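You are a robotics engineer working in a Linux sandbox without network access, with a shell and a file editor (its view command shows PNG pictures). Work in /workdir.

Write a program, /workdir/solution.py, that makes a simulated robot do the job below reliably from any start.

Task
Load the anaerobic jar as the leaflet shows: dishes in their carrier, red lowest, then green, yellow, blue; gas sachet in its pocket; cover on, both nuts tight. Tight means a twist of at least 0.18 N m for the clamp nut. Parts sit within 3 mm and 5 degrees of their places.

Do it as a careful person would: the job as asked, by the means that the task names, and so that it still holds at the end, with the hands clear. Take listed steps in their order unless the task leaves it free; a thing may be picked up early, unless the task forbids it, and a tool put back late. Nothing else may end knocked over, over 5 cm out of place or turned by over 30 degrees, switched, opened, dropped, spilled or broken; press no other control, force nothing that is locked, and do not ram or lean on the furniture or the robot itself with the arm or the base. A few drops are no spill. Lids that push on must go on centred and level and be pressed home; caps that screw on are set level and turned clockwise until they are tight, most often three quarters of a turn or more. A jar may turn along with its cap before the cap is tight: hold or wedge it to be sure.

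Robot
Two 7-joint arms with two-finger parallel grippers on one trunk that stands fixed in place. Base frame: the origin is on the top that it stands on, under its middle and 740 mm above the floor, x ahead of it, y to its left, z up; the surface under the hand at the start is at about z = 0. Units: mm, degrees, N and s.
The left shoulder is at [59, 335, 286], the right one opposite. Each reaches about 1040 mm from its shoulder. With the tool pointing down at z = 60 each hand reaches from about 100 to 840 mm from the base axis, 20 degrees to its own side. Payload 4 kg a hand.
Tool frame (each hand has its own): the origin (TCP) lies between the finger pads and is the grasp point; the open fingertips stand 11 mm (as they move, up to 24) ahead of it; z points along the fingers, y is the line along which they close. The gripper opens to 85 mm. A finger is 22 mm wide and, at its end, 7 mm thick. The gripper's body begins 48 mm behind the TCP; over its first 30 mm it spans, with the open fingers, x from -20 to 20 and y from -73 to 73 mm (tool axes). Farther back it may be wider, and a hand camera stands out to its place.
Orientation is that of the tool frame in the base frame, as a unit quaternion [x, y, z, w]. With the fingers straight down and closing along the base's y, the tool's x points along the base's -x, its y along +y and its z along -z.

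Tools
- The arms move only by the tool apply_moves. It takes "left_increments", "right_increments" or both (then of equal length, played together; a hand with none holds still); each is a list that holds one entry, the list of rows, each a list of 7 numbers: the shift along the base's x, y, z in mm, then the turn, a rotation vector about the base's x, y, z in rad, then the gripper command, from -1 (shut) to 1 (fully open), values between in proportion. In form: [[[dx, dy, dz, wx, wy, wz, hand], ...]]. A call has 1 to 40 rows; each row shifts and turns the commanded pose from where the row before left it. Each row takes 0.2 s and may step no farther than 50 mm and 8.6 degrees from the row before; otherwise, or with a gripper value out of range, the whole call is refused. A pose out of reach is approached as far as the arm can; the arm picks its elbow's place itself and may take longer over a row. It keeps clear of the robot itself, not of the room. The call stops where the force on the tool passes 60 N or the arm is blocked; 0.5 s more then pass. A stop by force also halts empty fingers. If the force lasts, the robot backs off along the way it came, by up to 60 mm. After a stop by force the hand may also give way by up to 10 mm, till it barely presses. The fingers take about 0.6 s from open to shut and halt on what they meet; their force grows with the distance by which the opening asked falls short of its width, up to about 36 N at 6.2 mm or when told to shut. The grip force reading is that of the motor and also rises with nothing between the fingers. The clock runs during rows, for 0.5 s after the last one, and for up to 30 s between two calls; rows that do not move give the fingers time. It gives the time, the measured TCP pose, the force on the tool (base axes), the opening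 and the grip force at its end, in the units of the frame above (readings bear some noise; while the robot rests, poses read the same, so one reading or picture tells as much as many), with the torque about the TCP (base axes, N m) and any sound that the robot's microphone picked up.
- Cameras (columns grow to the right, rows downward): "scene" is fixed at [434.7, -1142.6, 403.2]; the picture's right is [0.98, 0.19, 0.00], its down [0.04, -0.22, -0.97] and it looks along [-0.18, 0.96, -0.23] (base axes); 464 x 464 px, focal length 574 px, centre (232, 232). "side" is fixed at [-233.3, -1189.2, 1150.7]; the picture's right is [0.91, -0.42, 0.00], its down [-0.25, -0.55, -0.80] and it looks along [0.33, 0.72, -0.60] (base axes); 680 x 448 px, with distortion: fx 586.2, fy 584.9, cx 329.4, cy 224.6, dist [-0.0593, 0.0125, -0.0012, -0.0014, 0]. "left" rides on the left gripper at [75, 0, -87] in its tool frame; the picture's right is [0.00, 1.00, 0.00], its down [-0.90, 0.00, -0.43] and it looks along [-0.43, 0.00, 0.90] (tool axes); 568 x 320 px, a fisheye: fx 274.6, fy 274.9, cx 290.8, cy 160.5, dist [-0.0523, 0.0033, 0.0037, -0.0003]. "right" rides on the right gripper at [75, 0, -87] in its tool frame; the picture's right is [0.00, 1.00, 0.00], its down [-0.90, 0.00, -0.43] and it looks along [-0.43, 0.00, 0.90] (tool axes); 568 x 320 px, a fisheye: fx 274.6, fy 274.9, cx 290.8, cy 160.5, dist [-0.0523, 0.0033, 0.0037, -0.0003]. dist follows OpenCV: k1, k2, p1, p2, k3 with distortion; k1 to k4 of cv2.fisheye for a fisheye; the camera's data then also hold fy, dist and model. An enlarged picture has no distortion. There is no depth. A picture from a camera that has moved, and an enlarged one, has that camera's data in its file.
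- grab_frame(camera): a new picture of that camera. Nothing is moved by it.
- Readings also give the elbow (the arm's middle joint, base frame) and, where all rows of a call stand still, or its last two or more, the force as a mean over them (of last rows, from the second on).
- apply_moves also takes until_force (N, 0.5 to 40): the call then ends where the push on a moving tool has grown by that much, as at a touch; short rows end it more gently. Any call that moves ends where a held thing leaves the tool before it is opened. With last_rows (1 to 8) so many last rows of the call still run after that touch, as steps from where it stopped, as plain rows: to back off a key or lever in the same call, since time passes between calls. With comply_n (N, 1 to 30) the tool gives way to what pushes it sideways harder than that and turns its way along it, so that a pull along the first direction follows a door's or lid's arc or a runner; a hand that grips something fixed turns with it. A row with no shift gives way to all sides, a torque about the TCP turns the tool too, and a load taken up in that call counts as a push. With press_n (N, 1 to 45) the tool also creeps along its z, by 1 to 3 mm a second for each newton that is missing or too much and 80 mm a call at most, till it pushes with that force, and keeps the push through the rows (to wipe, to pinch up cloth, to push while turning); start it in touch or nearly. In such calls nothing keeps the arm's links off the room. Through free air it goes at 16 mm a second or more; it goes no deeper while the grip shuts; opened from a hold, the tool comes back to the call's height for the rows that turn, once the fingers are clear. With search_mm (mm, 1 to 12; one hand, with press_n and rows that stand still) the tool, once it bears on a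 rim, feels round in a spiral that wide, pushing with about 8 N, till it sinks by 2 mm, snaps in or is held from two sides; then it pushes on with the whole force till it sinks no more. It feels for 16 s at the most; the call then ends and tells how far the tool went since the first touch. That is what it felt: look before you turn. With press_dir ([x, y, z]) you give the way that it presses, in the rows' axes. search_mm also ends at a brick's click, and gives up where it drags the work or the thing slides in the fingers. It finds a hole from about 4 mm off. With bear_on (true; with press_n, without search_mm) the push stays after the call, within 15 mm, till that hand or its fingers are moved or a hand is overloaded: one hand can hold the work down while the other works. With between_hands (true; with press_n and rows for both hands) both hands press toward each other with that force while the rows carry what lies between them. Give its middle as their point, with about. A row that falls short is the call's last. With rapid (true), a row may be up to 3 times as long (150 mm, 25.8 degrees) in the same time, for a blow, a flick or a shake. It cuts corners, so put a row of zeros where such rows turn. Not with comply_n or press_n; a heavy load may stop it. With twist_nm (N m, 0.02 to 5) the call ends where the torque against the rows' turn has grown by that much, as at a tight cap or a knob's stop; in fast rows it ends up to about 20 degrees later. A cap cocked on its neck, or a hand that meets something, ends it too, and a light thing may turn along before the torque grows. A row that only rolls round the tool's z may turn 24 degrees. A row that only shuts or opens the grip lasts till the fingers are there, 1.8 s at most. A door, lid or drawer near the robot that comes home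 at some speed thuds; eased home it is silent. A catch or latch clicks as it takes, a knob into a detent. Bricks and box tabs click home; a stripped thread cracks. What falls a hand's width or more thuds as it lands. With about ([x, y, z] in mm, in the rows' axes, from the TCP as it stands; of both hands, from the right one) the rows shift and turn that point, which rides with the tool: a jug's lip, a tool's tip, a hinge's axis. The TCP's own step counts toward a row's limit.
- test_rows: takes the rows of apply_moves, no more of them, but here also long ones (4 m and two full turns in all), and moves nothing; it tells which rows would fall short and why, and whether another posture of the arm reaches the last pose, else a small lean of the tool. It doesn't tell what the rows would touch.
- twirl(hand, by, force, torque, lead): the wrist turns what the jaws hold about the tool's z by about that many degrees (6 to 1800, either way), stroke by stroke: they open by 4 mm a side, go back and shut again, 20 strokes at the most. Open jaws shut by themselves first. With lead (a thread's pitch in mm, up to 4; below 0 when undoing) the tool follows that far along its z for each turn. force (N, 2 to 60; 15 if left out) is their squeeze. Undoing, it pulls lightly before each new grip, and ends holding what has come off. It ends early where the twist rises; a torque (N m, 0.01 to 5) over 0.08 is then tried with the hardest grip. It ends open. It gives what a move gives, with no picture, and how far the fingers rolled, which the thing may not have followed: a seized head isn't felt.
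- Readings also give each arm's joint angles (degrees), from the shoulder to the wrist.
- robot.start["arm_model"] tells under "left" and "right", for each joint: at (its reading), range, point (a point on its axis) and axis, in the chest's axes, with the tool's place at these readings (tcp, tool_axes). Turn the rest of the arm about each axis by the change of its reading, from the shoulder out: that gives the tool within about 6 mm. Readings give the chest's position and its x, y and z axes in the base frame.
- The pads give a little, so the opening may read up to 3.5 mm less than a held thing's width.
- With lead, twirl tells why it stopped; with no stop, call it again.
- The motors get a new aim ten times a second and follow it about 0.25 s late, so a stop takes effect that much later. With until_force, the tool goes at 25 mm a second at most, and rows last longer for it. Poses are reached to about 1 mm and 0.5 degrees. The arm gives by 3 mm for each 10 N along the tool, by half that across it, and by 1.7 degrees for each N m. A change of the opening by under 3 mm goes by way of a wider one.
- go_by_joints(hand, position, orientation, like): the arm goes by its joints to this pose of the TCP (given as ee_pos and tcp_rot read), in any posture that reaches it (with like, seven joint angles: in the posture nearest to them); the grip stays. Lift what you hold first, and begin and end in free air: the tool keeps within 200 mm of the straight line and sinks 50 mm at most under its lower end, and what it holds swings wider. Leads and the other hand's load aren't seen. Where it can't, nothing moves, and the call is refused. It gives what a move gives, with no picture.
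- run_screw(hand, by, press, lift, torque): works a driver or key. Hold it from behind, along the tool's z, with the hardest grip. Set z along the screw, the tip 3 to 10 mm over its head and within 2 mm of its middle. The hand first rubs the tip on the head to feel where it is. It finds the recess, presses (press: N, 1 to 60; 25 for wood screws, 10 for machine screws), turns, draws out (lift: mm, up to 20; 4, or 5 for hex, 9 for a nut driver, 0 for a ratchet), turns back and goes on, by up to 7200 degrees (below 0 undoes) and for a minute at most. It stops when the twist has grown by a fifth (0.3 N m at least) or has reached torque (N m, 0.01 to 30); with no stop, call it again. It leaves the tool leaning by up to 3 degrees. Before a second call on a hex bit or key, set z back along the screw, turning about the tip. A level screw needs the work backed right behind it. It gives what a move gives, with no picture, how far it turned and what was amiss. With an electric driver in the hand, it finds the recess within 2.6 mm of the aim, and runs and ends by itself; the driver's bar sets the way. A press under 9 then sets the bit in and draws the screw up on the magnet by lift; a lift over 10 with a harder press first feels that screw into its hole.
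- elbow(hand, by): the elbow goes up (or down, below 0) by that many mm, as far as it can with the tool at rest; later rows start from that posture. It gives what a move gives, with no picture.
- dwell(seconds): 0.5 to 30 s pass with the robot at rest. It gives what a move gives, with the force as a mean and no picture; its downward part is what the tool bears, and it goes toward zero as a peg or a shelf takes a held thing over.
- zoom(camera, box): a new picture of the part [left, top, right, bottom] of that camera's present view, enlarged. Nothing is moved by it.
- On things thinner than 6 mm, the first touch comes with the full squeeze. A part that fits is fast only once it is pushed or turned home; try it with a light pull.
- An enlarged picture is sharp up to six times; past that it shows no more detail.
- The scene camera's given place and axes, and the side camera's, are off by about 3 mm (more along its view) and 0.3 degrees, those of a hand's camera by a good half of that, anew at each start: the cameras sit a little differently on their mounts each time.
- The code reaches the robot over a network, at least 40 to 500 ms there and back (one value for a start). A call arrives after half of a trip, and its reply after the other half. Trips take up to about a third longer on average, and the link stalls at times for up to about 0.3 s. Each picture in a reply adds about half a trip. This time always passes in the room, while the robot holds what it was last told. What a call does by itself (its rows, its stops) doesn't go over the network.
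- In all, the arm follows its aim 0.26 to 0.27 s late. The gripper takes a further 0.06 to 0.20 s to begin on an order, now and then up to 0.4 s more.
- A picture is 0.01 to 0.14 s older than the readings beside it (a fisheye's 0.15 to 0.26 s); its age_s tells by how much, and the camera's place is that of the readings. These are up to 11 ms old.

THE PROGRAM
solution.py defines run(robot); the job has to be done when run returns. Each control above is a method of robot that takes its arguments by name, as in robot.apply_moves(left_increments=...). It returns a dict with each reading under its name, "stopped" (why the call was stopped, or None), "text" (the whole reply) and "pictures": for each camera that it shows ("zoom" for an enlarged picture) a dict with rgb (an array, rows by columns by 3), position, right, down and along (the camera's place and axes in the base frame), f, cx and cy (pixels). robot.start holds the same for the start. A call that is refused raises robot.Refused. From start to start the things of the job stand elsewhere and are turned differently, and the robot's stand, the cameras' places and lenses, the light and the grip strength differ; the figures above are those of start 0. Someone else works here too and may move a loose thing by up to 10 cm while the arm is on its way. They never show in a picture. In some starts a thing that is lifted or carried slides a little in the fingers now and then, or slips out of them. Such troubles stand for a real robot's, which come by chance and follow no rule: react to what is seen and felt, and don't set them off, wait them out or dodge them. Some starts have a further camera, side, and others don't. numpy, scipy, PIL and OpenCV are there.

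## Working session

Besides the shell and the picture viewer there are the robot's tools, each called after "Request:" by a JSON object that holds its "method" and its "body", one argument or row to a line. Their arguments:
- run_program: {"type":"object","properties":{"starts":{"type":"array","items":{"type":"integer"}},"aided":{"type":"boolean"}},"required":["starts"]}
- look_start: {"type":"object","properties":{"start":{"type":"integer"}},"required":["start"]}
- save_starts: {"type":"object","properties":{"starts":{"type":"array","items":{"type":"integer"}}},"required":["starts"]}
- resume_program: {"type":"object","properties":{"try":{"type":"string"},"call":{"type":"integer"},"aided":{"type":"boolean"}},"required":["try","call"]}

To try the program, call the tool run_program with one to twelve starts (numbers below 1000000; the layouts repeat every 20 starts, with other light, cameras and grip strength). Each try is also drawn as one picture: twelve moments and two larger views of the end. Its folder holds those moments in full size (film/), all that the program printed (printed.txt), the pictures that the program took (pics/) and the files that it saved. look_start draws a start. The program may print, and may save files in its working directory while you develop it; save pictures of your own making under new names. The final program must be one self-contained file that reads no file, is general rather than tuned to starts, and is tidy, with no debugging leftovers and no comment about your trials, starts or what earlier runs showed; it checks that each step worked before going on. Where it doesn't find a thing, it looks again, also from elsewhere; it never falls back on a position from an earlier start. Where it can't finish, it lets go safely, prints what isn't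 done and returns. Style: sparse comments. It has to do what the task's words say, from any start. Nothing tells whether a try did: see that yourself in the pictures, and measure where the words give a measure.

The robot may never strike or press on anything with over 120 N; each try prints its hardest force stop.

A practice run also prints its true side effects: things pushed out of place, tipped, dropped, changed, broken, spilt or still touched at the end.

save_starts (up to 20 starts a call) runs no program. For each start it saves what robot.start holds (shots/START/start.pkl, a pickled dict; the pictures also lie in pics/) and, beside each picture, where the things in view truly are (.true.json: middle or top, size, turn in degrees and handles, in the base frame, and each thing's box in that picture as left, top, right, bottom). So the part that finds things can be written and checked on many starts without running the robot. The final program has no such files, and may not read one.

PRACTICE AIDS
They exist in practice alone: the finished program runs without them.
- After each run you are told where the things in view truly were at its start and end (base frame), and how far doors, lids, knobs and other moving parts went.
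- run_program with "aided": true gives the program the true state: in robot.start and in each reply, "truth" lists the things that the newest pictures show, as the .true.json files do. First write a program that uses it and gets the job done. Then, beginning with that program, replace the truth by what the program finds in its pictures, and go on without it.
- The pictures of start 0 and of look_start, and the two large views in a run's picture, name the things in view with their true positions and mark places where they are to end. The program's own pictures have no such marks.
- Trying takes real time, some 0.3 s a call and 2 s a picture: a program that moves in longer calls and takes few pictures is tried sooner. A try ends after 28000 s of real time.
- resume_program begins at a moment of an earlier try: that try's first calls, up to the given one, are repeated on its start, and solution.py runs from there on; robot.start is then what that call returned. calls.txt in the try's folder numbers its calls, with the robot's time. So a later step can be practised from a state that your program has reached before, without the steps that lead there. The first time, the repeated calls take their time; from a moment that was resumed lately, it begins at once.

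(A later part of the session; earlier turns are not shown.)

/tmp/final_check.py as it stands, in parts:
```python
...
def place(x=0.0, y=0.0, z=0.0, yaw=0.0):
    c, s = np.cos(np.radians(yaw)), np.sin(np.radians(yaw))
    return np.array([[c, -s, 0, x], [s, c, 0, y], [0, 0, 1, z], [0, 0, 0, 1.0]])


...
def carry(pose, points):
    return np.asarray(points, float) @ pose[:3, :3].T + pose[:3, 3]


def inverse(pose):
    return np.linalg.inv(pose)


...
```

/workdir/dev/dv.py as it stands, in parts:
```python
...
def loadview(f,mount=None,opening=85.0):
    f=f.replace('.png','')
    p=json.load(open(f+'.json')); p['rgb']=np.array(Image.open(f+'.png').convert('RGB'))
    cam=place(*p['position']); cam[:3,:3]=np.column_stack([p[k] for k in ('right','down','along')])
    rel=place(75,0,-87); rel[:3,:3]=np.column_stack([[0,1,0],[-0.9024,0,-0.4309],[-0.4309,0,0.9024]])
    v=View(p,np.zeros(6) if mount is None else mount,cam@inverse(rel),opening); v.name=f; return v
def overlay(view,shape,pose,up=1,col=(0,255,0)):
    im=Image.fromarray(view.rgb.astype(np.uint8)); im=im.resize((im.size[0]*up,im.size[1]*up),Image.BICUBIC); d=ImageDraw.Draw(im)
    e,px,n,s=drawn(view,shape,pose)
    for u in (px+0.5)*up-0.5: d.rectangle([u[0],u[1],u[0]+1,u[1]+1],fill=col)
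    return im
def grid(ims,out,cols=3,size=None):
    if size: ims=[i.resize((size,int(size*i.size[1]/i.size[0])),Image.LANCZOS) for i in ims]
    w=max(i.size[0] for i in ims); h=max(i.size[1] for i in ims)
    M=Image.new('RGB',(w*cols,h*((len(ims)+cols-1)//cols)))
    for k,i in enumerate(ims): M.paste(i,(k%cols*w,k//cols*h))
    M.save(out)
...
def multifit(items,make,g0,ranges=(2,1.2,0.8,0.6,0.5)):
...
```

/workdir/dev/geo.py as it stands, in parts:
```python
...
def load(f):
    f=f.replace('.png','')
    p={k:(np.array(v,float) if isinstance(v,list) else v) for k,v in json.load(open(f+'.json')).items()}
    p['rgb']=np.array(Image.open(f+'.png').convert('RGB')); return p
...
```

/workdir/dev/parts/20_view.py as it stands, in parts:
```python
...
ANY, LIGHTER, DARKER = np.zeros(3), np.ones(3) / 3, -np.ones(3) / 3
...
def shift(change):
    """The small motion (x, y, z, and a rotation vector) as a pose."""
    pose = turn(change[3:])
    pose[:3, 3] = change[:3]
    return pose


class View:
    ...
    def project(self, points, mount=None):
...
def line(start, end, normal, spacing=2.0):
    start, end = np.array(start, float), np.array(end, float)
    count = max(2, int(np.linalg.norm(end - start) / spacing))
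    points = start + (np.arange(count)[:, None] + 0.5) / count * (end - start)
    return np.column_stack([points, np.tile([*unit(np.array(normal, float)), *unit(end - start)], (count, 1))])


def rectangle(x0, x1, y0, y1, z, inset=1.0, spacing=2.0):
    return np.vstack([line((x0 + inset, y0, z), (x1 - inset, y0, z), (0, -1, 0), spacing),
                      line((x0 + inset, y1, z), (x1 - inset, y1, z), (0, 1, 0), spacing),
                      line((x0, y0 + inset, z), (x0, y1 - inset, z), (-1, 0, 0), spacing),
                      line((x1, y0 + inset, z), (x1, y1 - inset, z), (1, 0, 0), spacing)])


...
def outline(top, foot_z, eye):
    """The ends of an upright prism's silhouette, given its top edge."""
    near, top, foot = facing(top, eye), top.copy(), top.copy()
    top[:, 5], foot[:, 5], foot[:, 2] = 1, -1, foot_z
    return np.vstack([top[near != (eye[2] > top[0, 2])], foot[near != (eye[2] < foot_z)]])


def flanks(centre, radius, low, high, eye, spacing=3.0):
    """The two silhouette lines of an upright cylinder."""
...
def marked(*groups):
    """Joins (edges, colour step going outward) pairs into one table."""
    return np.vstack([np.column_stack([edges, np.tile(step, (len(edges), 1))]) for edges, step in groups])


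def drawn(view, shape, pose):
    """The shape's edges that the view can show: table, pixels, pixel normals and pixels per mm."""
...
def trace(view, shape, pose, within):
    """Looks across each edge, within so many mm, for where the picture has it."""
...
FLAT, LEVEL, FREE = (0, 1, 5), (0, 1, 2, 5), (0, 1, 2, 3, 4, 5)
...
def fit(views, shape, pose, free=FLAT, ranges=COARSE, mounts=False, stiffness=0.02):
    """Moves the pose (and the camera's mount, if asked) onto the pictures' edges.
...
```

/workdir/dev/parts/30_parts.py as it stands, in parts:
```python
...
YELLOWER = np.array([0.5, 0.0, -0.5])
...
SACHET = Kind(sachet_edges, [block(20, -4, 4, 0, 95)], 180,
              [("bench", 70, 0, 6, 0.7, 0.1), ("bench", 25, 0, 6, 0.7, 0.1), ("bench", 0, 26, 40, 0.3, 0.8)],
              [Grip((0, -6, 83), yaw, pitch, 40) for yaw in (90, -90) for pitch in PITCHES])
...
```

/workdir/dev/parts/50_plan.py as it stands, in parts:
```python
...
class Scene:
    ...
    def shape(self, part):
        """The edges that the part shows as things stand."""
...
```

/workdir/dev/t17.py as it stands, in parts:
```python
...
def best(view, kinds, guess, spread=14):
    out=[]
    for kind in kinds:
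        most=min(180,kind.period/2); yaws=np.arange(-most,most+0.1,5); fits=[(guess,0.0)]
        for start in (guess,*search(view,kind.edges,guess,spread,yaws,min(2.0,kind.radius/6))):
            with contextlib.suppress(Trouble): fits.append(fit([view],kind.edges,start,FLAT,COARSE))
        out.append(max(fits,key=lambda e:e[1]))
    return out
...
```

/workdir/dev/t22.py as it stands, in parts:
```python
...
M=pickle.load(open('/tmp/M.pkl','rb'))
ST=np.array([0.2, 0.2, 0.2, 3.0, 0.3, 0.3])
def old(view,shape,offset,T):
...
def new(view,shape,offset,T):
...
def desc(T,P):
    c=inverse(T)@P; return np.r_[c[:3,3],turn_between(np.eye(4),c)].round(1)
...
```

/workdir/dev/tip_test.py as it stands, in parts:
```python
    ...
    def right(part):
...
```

View /tmp/m.png

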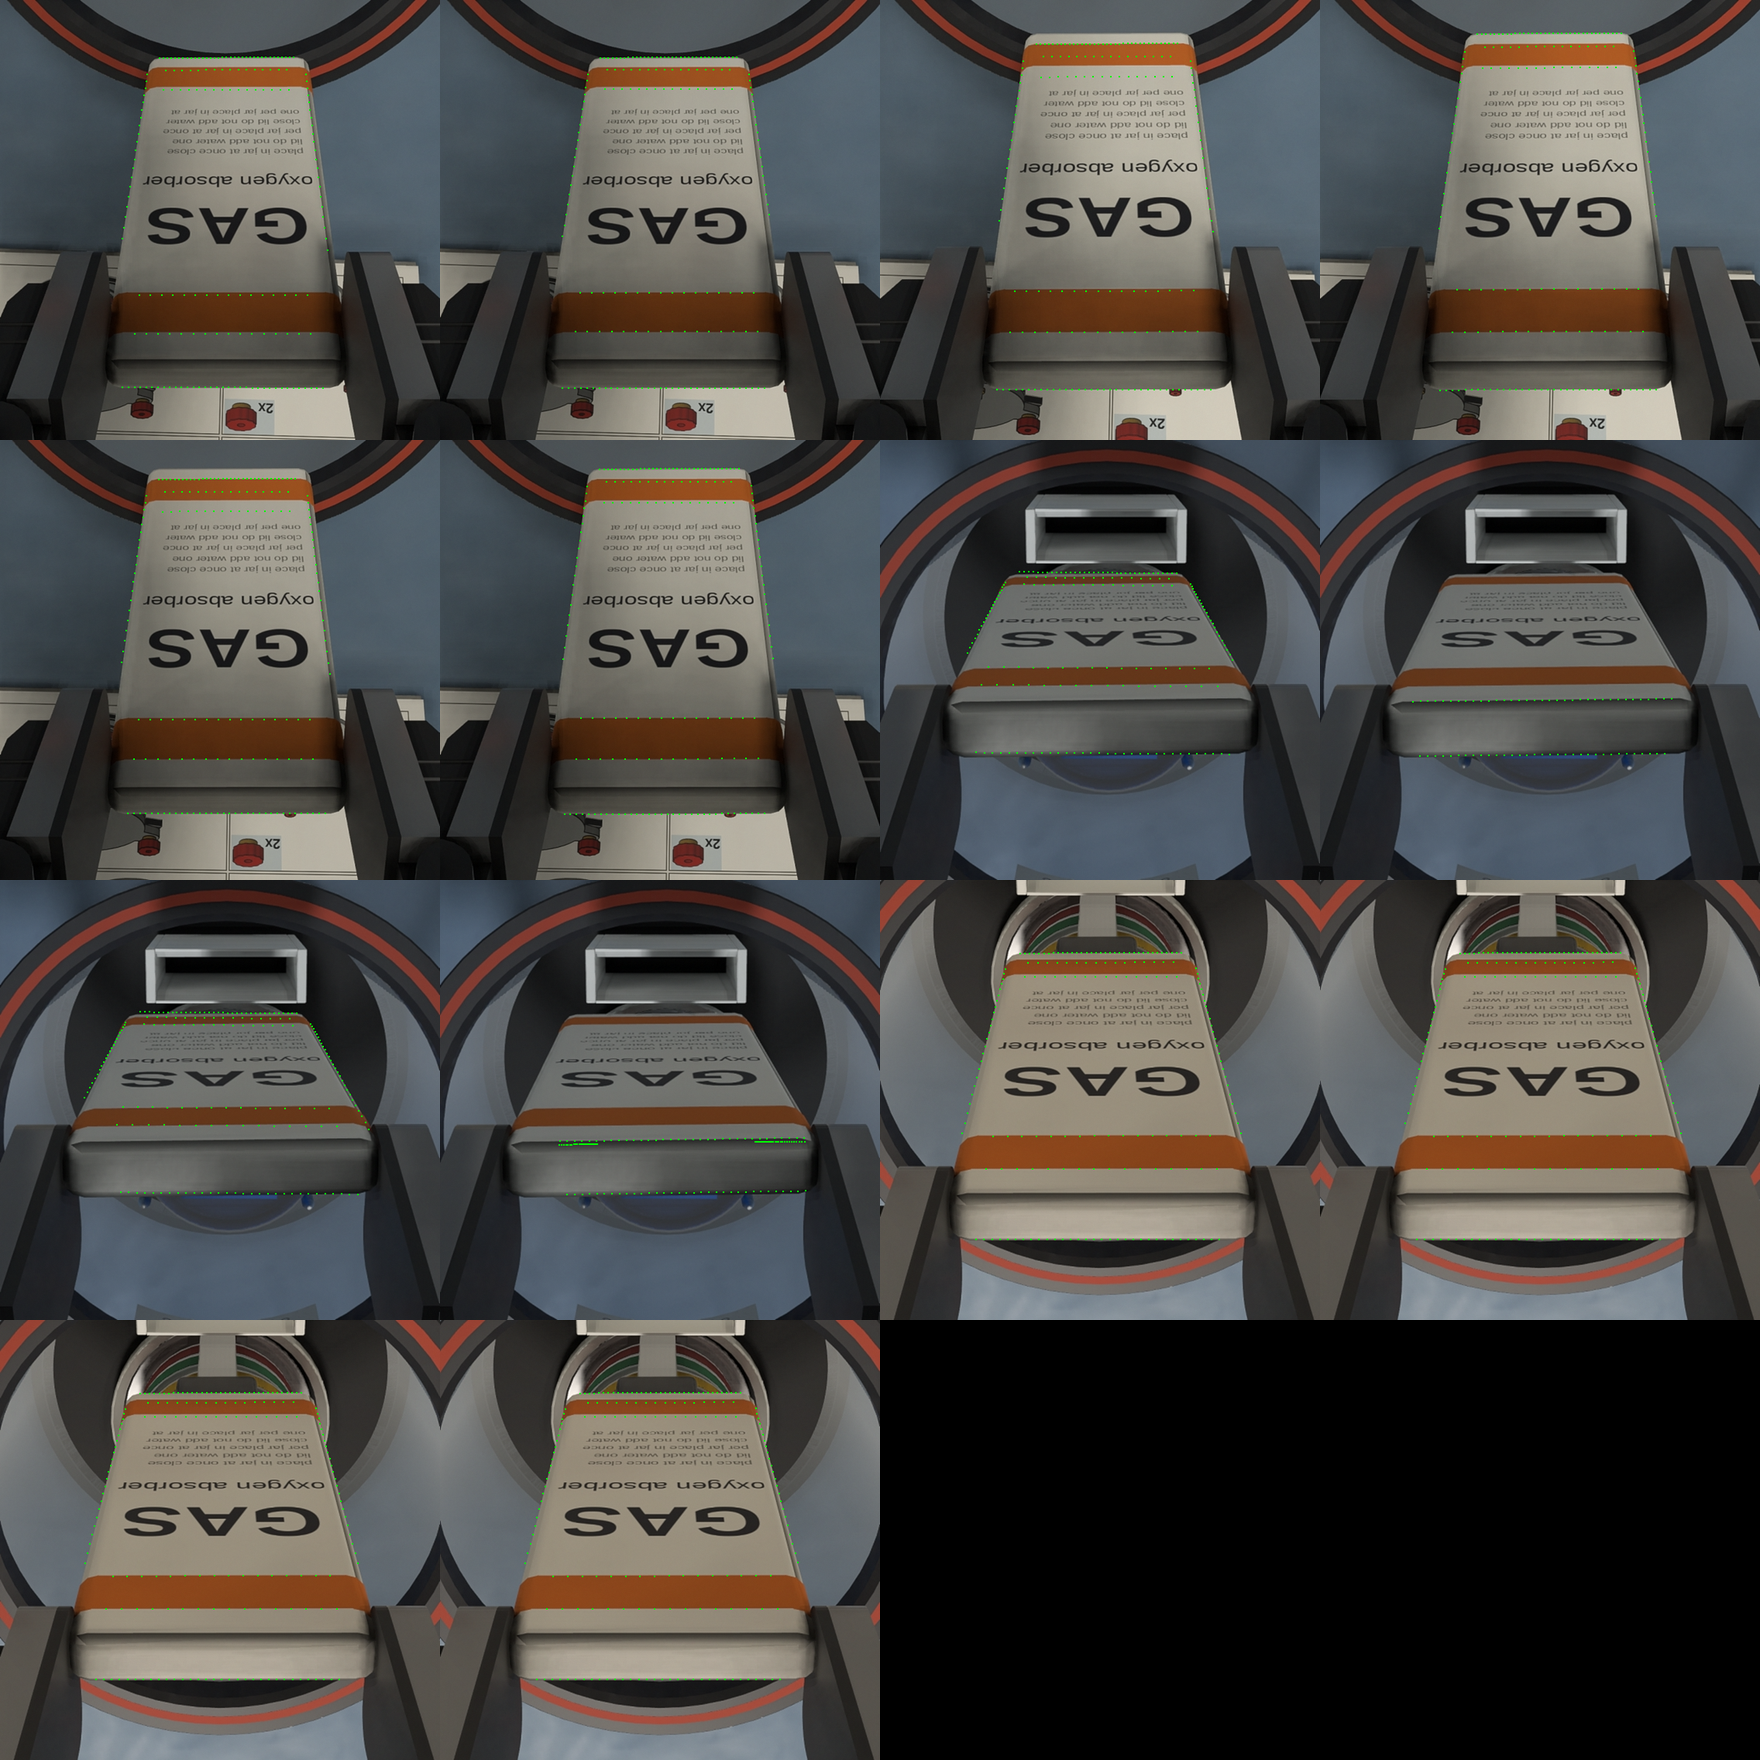

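```bash
cd /workdir/dev; cat > t23.py <<'E'
from t22 import *
def groups(v,P):
    e,px,n,sc=drawn(v,SACHET.edges,P); pts,found,nn,st=trace(v,SACHET.edges,P,0.6)
    miss=np.sum((v.project(carry(P,pts))-found)*nn,1); ok=st*(abs(miss)<0.45)
    lab=np.array([f'band{z:.0f}' if c.any() else ('foot' if z<2 else 'top' if z>93 else 'sideP' if x>0 else 'sideM') for (x,y,z),c in zip(e[:,:3],e[:,9:])])
    print('      ',' '.join(f'{l}:{(lab==l).sum()}/{ok[lab==l].mean():.2f}/{np.median(miss[lab==l]):+.2f}' for l in sorted(set(lab))))
for d,ps,k,yi in (('046_start111',(452,466,478),0,0),('046_start107',(379,),0,1),('046_start109',(439,),0,1)):
    for p in ps:
        v=loadview(f'../runs/{d}/pics/{p:03d}_zoom',mount=M[d][k].copy(),opening=38); T=v.tool
        g=[g for g in SACHET.grips if (T@inverse(g.pose))[2,2]>0.99][yi]; off=inverse(g.pose)
        P,s=old(v,SACHET.edges,off,T); print(p,'  old',desc(T,P),round(s,2)); groups(v,P@off)
        P,s=new(v,SACHET.edges,off,T); print('  new',desc(T,P),round(s,2)); groups(v,P@off)
        if p==452: Image.fromarray(v.rgb.astype(np.uint8)).resize((1000,1000),Image.BICUBIC).save('/tmp/a.png'); print(v.rgb.shape); overlay(v,SACHET.edges,P@off,2).save('/tmp/b.png')
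E
python3 t23.py | grep -v "\->\|search time"
```

```text
452   old [-3.1 -0.5  3.6 -0.1  0.7 -0.2] 0.78
       band15:16/0.00/+0.58 band7:16/0.00/+0.56 band80:16/0.81/-0.45 band89:16/1.00/+0.33 foot:35/1.00/-0.00 sideM:21/0.92/+0.03 sideP:20/1.00/+0.04 top:35/1.00/-0.01
  new [ 0.5  0.2  0.1 -0.  -0.8 -0.1] 0.83
       band15:16/0.19/+0.46 band7:16/0.00/+0.55 band80:16/1.00/-0.01 band89:16/1.00/-0.03 foot:35/1.00/+0.00 sideM:18/1.00/-0.08 sideP:20/1.00/-0.03 top:34/1.00/+0.02
(568, 568, 3)
466   old [-0.9 -0.6  1.   0.   0.  -0.2] 0.81
       band15:16/0.00/+0.07 band7:16/0.00/+0.41 band80:16/1.00/-0.30 band89:16/1.00/+0.02 foot:35/1.00/+0.00 sideM:20/0.96/+0.01 sideP:19/1.00/+0.03 top:35/1.00/+0.01
  new [-0.1  0.1 -0.7  0.   1.3 -0.4] 0.82
       band15:16/0.00/+0.52 band7:16/0.00/+0.55 band80:16/1.00/-0.02 band89:16/1.00/-0.04 foot:35/1.00/+0.00 sideM:19/1.00/-0.01 sideP:20/1.00/-0.03 top:35/1.00/+0.01
478   old [-0.8 -0.6  3.4  0.   1.5 -0.1] 0.81
       band15:16/0.00/+0.09 band7:16/0.00/+0.06 band80:16/1.00/-0.35 band89:16/1.00/+0.02 foot:35/1.00/+0.00 sideM:21/0.96/+0.03 sideP:20/1.00/+0.03 top:34/1.00/-0.01
  new [ 0.1  0.   1.6 -0.   2.8 -0.2] 0.81
       band15:16/0.00/+0.58 band7:16/0.00/+0.55 band80:16/1.00/-0.02 band89:16/1.00/-0.06 foot:35/1.00/+0.01 sideM:20/1.00/-0.02 sideP:20/1.00/-0.04 top:34/0.97/+0.01
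379   old [-0.  -0.3  0.9  0.7 -0.3  0.9] 0.91
       band15:16/0.75/+0.28 band7:16/0.69/-0.27 band80:16/1.00/-0.09 band89:16/1.00/+0.10 foot:35/0.83/+0.19 sideM:21/1.00/+0.05 sideP:22/1.00/+0.01 top:32/1.00/-0.03
  new [ -1.   -0.    6.5   0.1 -17.7  -0.5] 0.97
       top:68/0.97/-0.05
439   old [-0.4 -0.   4.8 -0.1 -0.1 -0.1] 0.82
       band15:16/0.00/+0.53 band7:16/0.00/+0.55 band80:16/1.00/-0.09 band89:16/1.00/+0.01 foot:35/1.00/+0.00 sideM:24/1.00/+0.04 sideP:24/0.96/+0.02 top:32/1.00/-0.05
  new [-0.4  0.1  4.9  0.  -0.1 -0. ] 0.81
       band15:16/0.00/+0.53 band7:16/0.00/+0.55 band80:16/1.00/-0.10 band89:16/1.00/+0.02 foot:35/0.97/+0.00 sideM:23/1.00/+0.03 sideP:24/1.00/+0.03 top:32/1.00/-0.05
```

View /tmp/b.png

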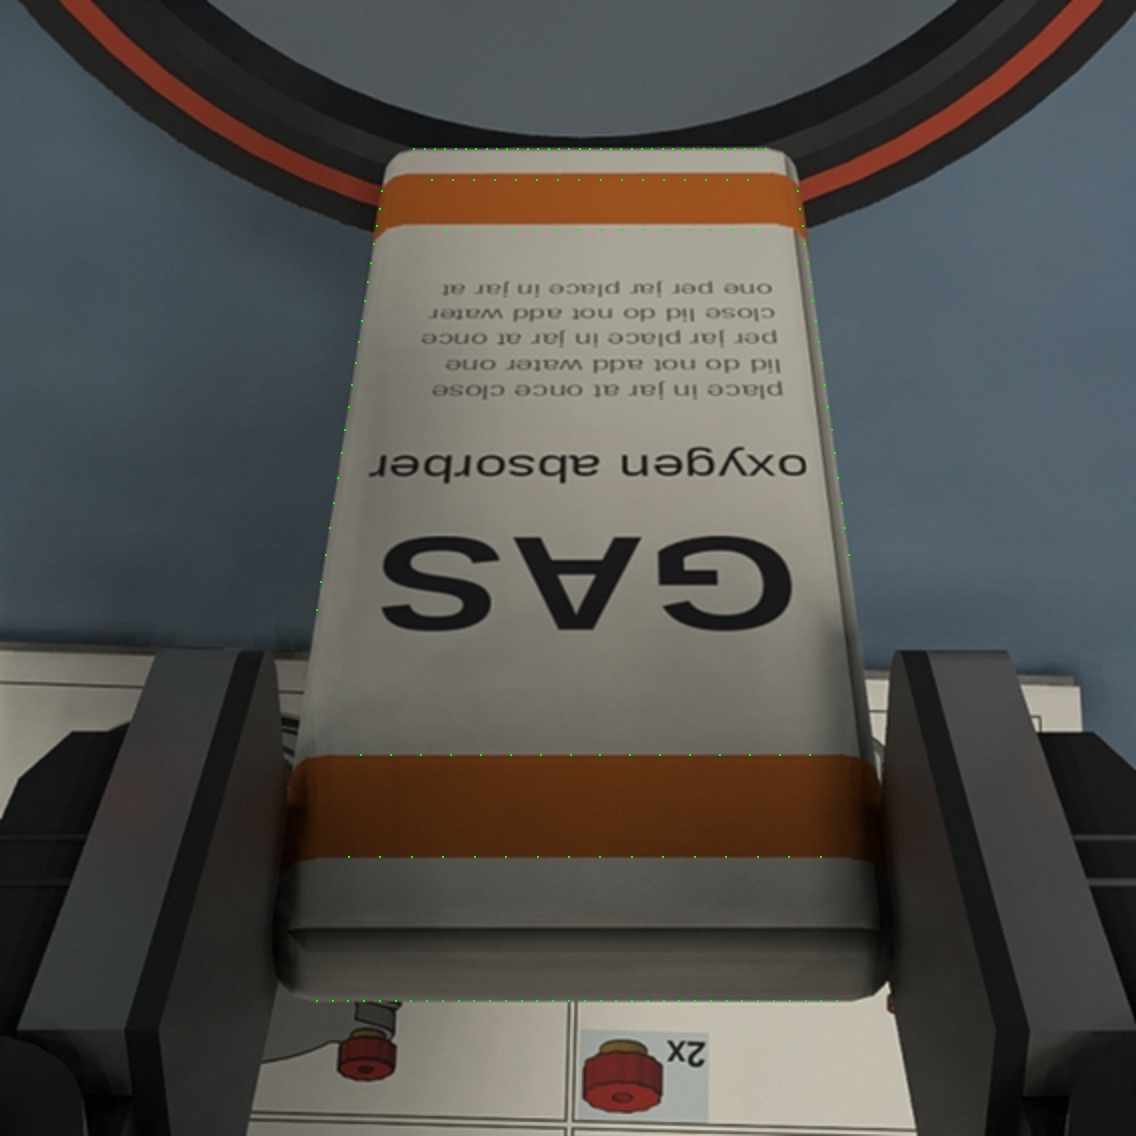

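```bash
cd /workdir/dev; cat > t24.py <<'E'
from t22 import *
import multiprocessing as mp
def scan(d):
    out=[]
    for f in sorted(glob.glob(d+'/pics/*_zoom.json')):
        p=json.load(open(f)); 
        cam=place(*p['position']); cam[:3,:3]=np.column_stack([p[k] for k in ('right','down','along')])
        rel=place(75,0,-87); rel[:3,:3]=np.column_stack([[0,1,0],[-0.9024,0,-0.4309],[-0.4309,0,0.9024]])
        T=cam@inverse(rel)
        if 245<T[2,3]<268:
            im=np.array(Image.open(f[:-5]+'.png').convert('RGB')).astype(float)
            h,w=im.shape[:2]; c=im[:,w//2-60:w//2+60].mean(1)
            orange=((c[:,0]>1.5*c[:,1])&(c[:,1]>1.5*c[:,2])).sum()
            if orange>15: out.append(f[:-5])
    return out
if __name__=='__main__':
    fs=sum(mp.Pool(4).map(scan,sorted(glob.glob('../runs/046_*')+glob.glob('../runs/038_*'))),[])
    print(len(fs),fs); pickle.dump(fs,open('/tmp/fs.pkl','wb'))
    ims=[]
    for f in fs:
        im=Image.open(f+'.png').convert('RGB'); ImageDraw.Draw(im).text((2,2),f[-22:],fill=(255,255,0)); ims.append(im)
    grid(ims,'/tmp/m.png',6,300)
E
python3 t24.py
```

```text
33 ['../runs/038_start103/pics/381_zoom', '../runs/038_start103/pics/384_zoom', '../runs/038_start108/pics/411_zoom', '../runs/038_start108/pics/416_zoom', '../runs/038_start112/pics/368_zoom', '../runs/038_start112/pics/371_zoom', '../runs/038_start116/pics/526_zoom', '../runs/038_start116/pics/529_zoom', '../runs/038_start119/pics/422_zoom', '../runs/038_start119/pics/425_zoom', '../runs/046_start100/pics/398_zoom', '../runs/046_start100/pics/402_zoom', '../runs/046_start101/pics/424_zoom', '../runs/046_start101/pics/427_zoom', '../runs/046_start105/pics/435_zoom', '../runs/046_start105/pics/438_zoom', '../runs/046_start107/pics/379_zoom', '../runs/046_start109/pics/436_zoom',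 '../runs/046_start109/pics/439_zoom', '../runs/046_start110/pics/377_zoom', '../runs/046_start110/pics/381_zoom', '../runs/046_start111/pics/449_zoom', '../runs/046_start111/pics/452_zoom', '../runs/046_start111/pics/462_zoom', '../runs/046_start111/pics/466_zoom', '../runs/046_start111/pics/475_zoom', '../runs/046_start111/pics/478_zoom', '../runs/046_start113/pics/408_zoom', '../runs/046_start113/pics/411_zoom', '../runs/046_start118/pics/350_zoom', '../runs/046_start118/pics/353_zoom', '../runs/046_start128/pics/473_zoom', '../runs/046_start128/pics/476_zoom']
```

View /tmp/m.png

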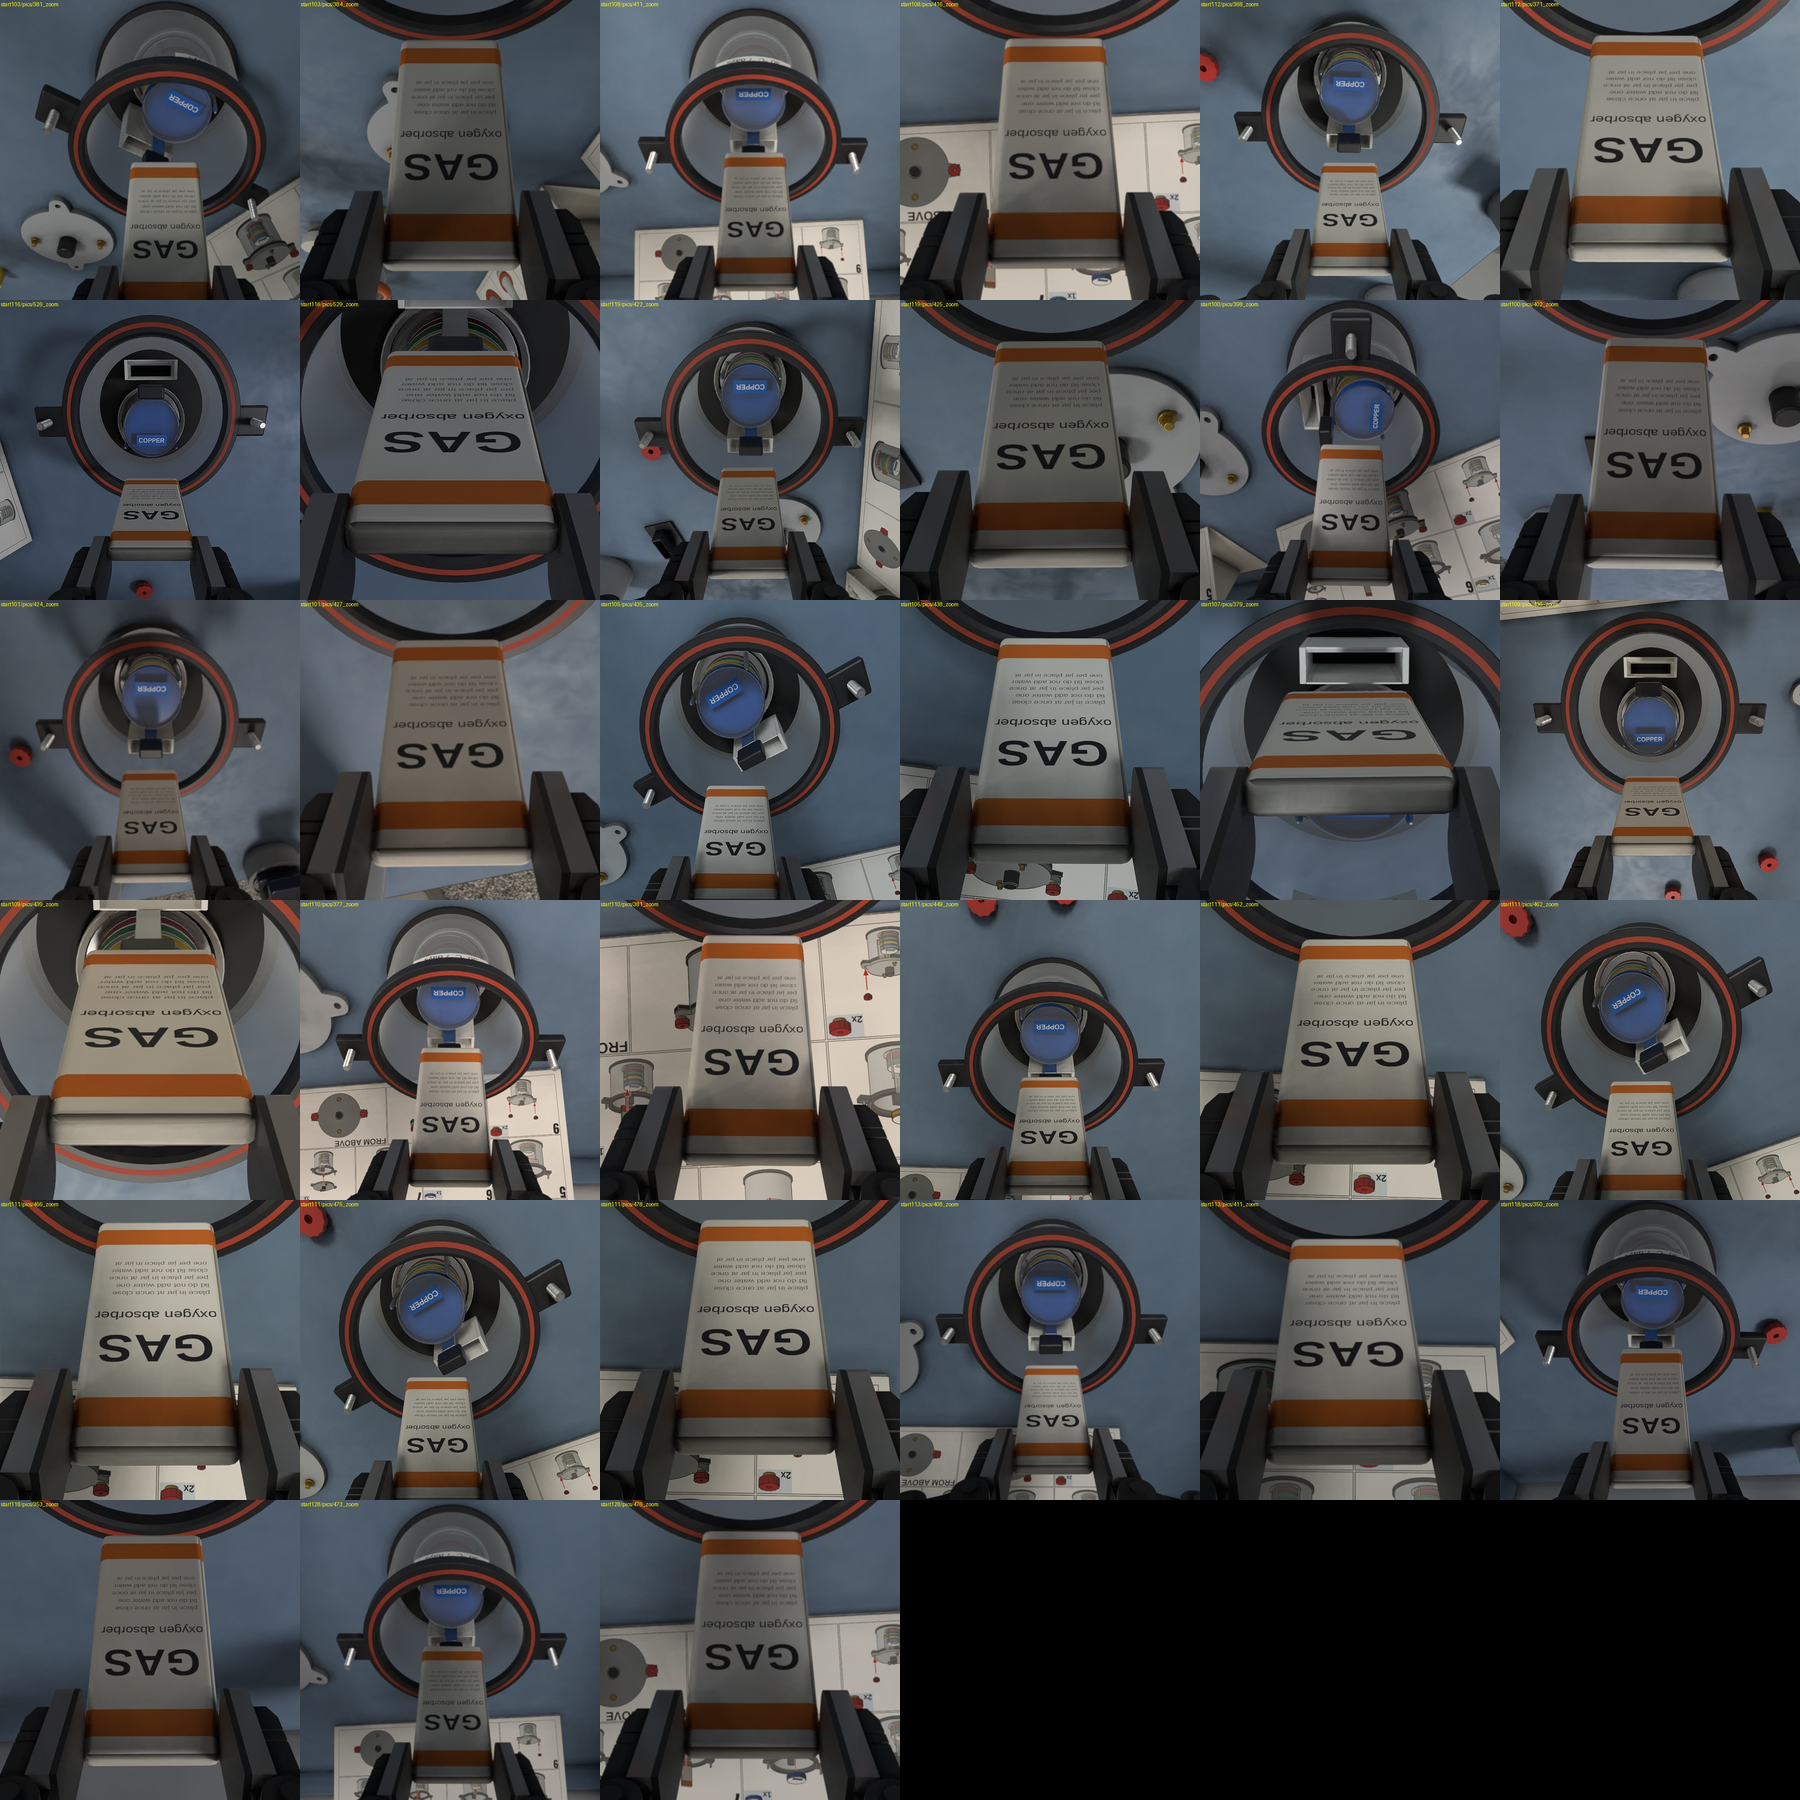

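```bash
cd /workdir/dev; cat > t25.py <<'E'
from t22 import *
fs=pickle.load(open('/tmp/fs.pkl','rb'))
HELD=[f for f in fs if int(f[-8:-5]) in (384,416,371,529,425,402,427,438,379,439,452,466,478,411,353,476) and not (f.endswith('108/pics/411_zoom'))]+['../runs/046_start110/pics/381_zoom']
def make(g,tag=None):
    def shape(eye):
        face=g.get('face',3.3)*np.sign(eye[1])
        bands=[line((-16,face,z),(16,face,z),(0,0,way)) for z,way in ((88.7,1),(80,-1),(g['b15'],1),(g['b7'],-1))]
        sides=[flanks(np.array(c),2.0,4,90,eye) for c in itertools.product((17.9,-17.9),(1.05,-1.05))]
        sides=[s[(s[:,3:5]*c>=0).all(1)] for s,c in zip(sides,itertools.product((1,-1),(1,-1)))]
        top=outline(rectangle(-19.5,19.5,-g['ty'],g['ty'],g['tz'],2,1),1.2,eye); top=top[top[:,2]>50]
        foot=outline(rectangle(-19.5,19.5,-g['fy'],g['fy'],94.7,2,1),g['fz'],eye); foot=foot[foot[:,2]<50]
        return marked((np.vstack([top,foot]),ANY),(np.vstack(sides),ANY),*[(b,-YELLOWER) for b in bands])
    return shape
def load(f):
    d=f.split('/')[2]; v=loadview(f,mount=M[d][0].copy() if d in M else None,opening=38); T=v.tool
    yi=1 if d in ('046_start107','046_start109','038_start116') else 0
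    g=[g for g in SACHET.grips if (T@inverse(g.pose))[2,2]>0.99][yi]
    return v,T,inverse(g.pose),g.pitch
if __name__=='__main__':
    g0=dict(b15=15.2,b7=6.55,ty=3.55,tz=94.7,fy=3.55,fz=0.2); items=[]
    for f in HELD:
        v,T,off,pitch=load(f); sh=make(g0); best=(None,0)
        for x,y,z,l in itertools.product((0,),(-2,0,2),(-3,0,3,6),(-1.5,0,1.5,3)):
            P,s=fit([v],functools.partial(moved_edges,sh,off),T@shift([x,y,z,0,l,0]),FREE,(2.0,1.2,0.8,0.6),stiffness=ST)
            if s>best[1]: best=(P,s)
        print(f[-22:],pitch,desc(T,best[0]),round(best[1],2)); items.append(dict(views=[v],pose=best[0]@off,free=FREE,f=f,T=T,off=off))
    g=multifit(items,make,g0,ranges=(1,0.8,0.6,0.5))
    g=multifit(items,make,{**g,'face':3.3},ranges=(0.6,0.5))
    pickle.dump([(i['f'],i['pose']) for i in items],open('/tmp/right.pkl','wb'))
    for i in items: print(i['f'][-22:],desc(i['T'],i['pose']@inverse(i['off'])))
    grid([overlay(i['views'][0],make(g),i['pose']) for i in items],'/tmp/m.png',5,380)
E
time python3 t25.py
```

```text
start103/pics/384_zoom -28 [ 0.  -0.3 -3.6 -0.  -0.8 -0. ] 0.81
start108/pics/416_zoom -28 [-2.4 -1.2  3.8  0.  -0.5 -0.4] 0.91
start112/pics/371_zoom -14 [ 0.3  1.2 -1.3  0.1  0.6  0.3] 0.9
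start116/pics/529_zoom 0 [-3.8 -0.5  5.5 -0.1  0.8 -0.3] 0.86
start119/pics/425_zoom -14 [-1.2 -1.2  0.6  0.1 -0.3 -0.5] 0.84
start100/pics/402_zoom -28 [ 2.1 -0.6  0.2 -0.  -0.2  1. ] 0.9
start101/pics/427_zoom -14 [-3.7 -0.3  0.7  0.1 -0.1 -0.6] 0.82
start105/pics/438_zoom -14 [-2.2 -1.8  3.8 -0.1 -0.4  0.3] 0.82
start107/pics/379_zoom 14 [ 0.4 -0.8  0.3  0.2 -0.4  0.9] 0.86
start109/pics/439_zoom 0 [-1.   0.1  5.6  0.   0.5  0. ] 0.89
start111/pics/452_zoom -14 [ 0.   0.2  0.3 -0.1 -0.2 -0.2] 0.9
start111/pics/466_zoom -14 [ 0.4  0.1 -1.   0.   0.8 -0.4] 0.81
start111/pics/478_zoom -14 [ 0.6  0.1  1.3  0.   2.2 -0.2] 0.81
start113/pics/411_zoom -14 [ 0.1  0.2  3.8  0.2 -0.1 -0.1] 0.89
start118/pics/353_zoom -28 [-0.7 -1.2  0.6  0.1 -0.5 -0.2] 0.86
start128/pics/476_zoom -28 [-0.4  0.6  2.4 -0.  -0.3  0.2] 0.84
start110/pics/381_zoom -28 [-0.  -0.7  0.8  0.  -0.5  0.5] 0.86
mad 0.042 share 0.87 {'b15': 15.52, 'b7': 6.96, 'ty': 3.9, 'tz': 94.62, 'fy': 2.52, 'fz': -1.05}
mad 0.043 share 0.87 {'b15': 15.59, 'b7': 7.05, 'ty': 3.75, 'tz': 94.6, 'fy': 2.64, 'fz': -1.06, 'face': 3.45}
start103/pics/384_zoom [-0.2 -0.9 -3.6 -0.8 -0.4 -0.4]
start108/pics/416_zoom [-3.3 -1.   4.5  0.1  0.2 -0.4]
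start112/pics/371_zoom [-0.   1.4 -1.1  0.3  0.8  0.5]
start116/pics/529_zoom [-3.7 -0.7  5.5 -0.3  0.7 -0.2]
start119/pics/425_zoom [-2.  -0.9  1.3  0.5  0.1 -0.2]
start100/pics/402_zoom [ 2.1 -0.4 -0.   0.1 -0.1  1.1]
start101/pics/427_zoom [-5.   0.3  1.9  0.6  0.6 -0.4]
start105/pics/438_zoom [-2.8 -2.1  4.3 -0.4 -0.   0.1]
start107/pics/379_zoom [-0.7  0.3  1.6  1.4  0.   0.1]
start109/pics/439_zoom [-0.8  0.1  5.5  0.   0.1  0. ]
start111/pics/452_zoom [-0.5  0.   0.8 -0.2  0.1 -0.3]
start111/pics/466_zoom [-0.3 -0.1 -0.3 -0.2  1.1 -0.5]
start111/pics/478_zoom [ 0.  -0.1  1.9 -0.2  2.5 -0.3]
start113/pics/411_zoom [-0.4  0.5  4.2  0.4  0.2  0.1]
start118/pics/353_zoom [-1.1 -1.   0.8  0.2 -0.1 -0.1]
start128/pics/476_zoom [-0.8  0.5  2.6 -0.1  0.1  0.1]
start110/pics/381_zoom [-0.5 -0.6  1.1  0.1 -0.1  0.6]
real	0m27.593s
user	0m28.322s
sys	0m0.140s
```

```bash
cd /workdir/dev; cat > t26.py <<'E'
from t25 import *
def groups(v,sh,P,w=1.2):
    e,px,n,sc=drawn(v,sh,P); pts,found,nn,st=trace(v,sh,P,w)
    miss=np.sum((v.project(carry(P,pts))-found)*nn,1); ok=st*(abs(miss)<0.45)
    lab=np.array([f'b{z:02.0f}' if c.any() else ('foot' if z<2 else 'top' if z>93 else 'sP' if x>0 else 'sM') for (x,y,z),c in zip(e[:,:3],e[:,9:])])
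    return ' '.join(f'{l}:{st[lab==l].mean():.1f}/{np.median(miss[lab==l]):+.2f}' for l in sorted(set(lab)))
g={'b15': 15.59, 'b7': 7.05, 'ty': 3.75, 'tz': 94.6, 'fy': 2.64, 'fz': -1.06, 'face': 3.45}
if __name__=='__main__':
  for f,P in pickle.load(open('/tmp/right.pkl','rb')):
    v,T,off,pitch=load(f); print(f[-22:],f'{pitch:4d}',groups(v,make(g),P))
E
python3 t26.py
```

```text
start103/pics/384_zoom  -28 b07:1.0/+0.05 b16:1.0/-0.02 b80:1.0/-0.00 b89:1.0/+0.07 foot:1.0/-0.08 sM:1.0/+0.22 sP:0.8/+0.68 top:1.0/+0.00
start108/pics/416_zoom  -28 b07:1.0/+0.02 b16:1.0/+0.02 b80:1.0/+0.05 b89:1.0/+0.05 foot:1.0/+0.49 sM:1.0/+0.05 sP:0.9/-0.02 top:1.0/-0.03
start112/pics/371_zoom  -14 b07:1.0/+0.01 b16:1.0/+0.05 b80:1.0/-0.07 b89:1.0/+0.07 foot:0.8/-0.11 sM:1.0/+0.06 sP:1.0/+0.07 top:1.0/-0.05
start116/pics/529_zoom    0 b07:1.0/-0.02 b16:1.0/+0.02 b80:1.0/-0.06 b89:1.0/-0.02 foot:1.0/+0.61 sM:1.0/+0.03 sP:1.0/+0.09 top:1.0/-0.07
start119/pics/425_zoom  -14 b07:1.0/-0.00 b16:1.0/-0.01 b80:1.0/+0.02 b89:1.0/-0.02 foot:0.7/+1.10 sM:1.0/-0.02 sP:1.0/-0.02 top:1.0/+0.02
start100/pics/402_zoom  -28 b07:1.0/-0.03 b16:1.0/+0.00 b80:1.0/+0.01 b89:1.0/+0.04 foot:1.0/+0.07 sM:1.0/+0.24 sP:1.0/+0.01 top:1.0/-0.01
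start101/pics/427_zoom  -14 b07:1.0/+0.03 b16:1.0/+0.05 b80:1.0/-0.03 b89:1.0/+0.08 foot:0.5/-0.19 sM:1.0/+0.10 sP:1.0/+0.07 top:1.0/-0.04
start105/pics/438_zoom  -14 b07:1.0/-0.03 b16:1.0/-0.06 b80:1.0/+0.02 b89:1.0/-0.04 foot:0.5/-0.11 sM:1.0/-0.05 sP:1.0/-0.06 top:1.0/+0.05
start107/pics/379_zoom   14 b07:1.0/+0.02 b16:1.0/-0.03 b80:1.0/-0.04 b89:1.0/+0.07 foot:1.0/-0.03 sM:1.0/+0.02 sP:1.0/+0.01 top:1.0/-0.06
start109/pics/439_zoom    0 b07:1.0/-0.52 b16:1.0/+0.42 b80:1.0/+0.02 b89:1.0/-0.09 foot:1.0/-0.01 sM:1.0/-0.03 sP:1.0/-0.02 top:1.0/+0.04
start111/pics/452_zoom  -14 b07:1.0/-0.04 b16:1.0/-0.06 b80:1.0/+0.05 b89:1.0/-0.04 foot:0.7/+0.00 sM:1.0/-0.05 sP:1.0/-0.05 top:1.0/+0.04
start111/pics/466_zoom  -14 b07:0.3/+0.75 b16:1.0/+0.97 b80:1.0/+0.02 b89:1.0/-0.12 foot:1.0/+0.01 sM:1.0/-0.05 sP:1.0/-0.18 top:1.0/+0.03
start111/pics/478_zoom  -14 b07:0.0/+0.35 b16:1.0/+1.06 b80:1.0/+0.03 b89:1.0/-0.15 foot:1.0/+0.00 sM:1.0/-0.05 sP:1.0/-0.20 top:1.0/+0.02
start113/pics/411_zoom  -14 b07:1.0/+0.03 b16:1.0/-0.00 b80:1.0/+0.07 b89:1.0/-0.03 foot:1.0/+0.01 sM:1.0/-0.06 sP:1.0/-0.06 top:1.0/+0.04
start118/pics/353_zoom  -28 b07:1.0/-0.04 b16:1.0/-0.04 b80:1.0/-0.01 b89:1.0/+0.04 foot:0.8/-0.31 sM:1.0/+0.01 sP:1.0/+0.03 top:1.0/-0.02
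start128/pics/476_zoom  -28 b07:1.0/+0.02 b16:1.0/-0.02 b80:1.0/+0.04 b89:1.0/+0.05 foot:0.7/-0.07 sM:1.0/+0.10 sP:0.9/+0.00 top:0.9/-0.01
start110/pics/381_zoom  -28 b07:1.0/-0.02 b16:1.0/-0.02 b80:1.0/-0.01 b89:1.0/+0.04 foot:1.0/+0.04 sM:1.0/+0.02 sP:1.0/+0.05 top:1.0/-0.05
```

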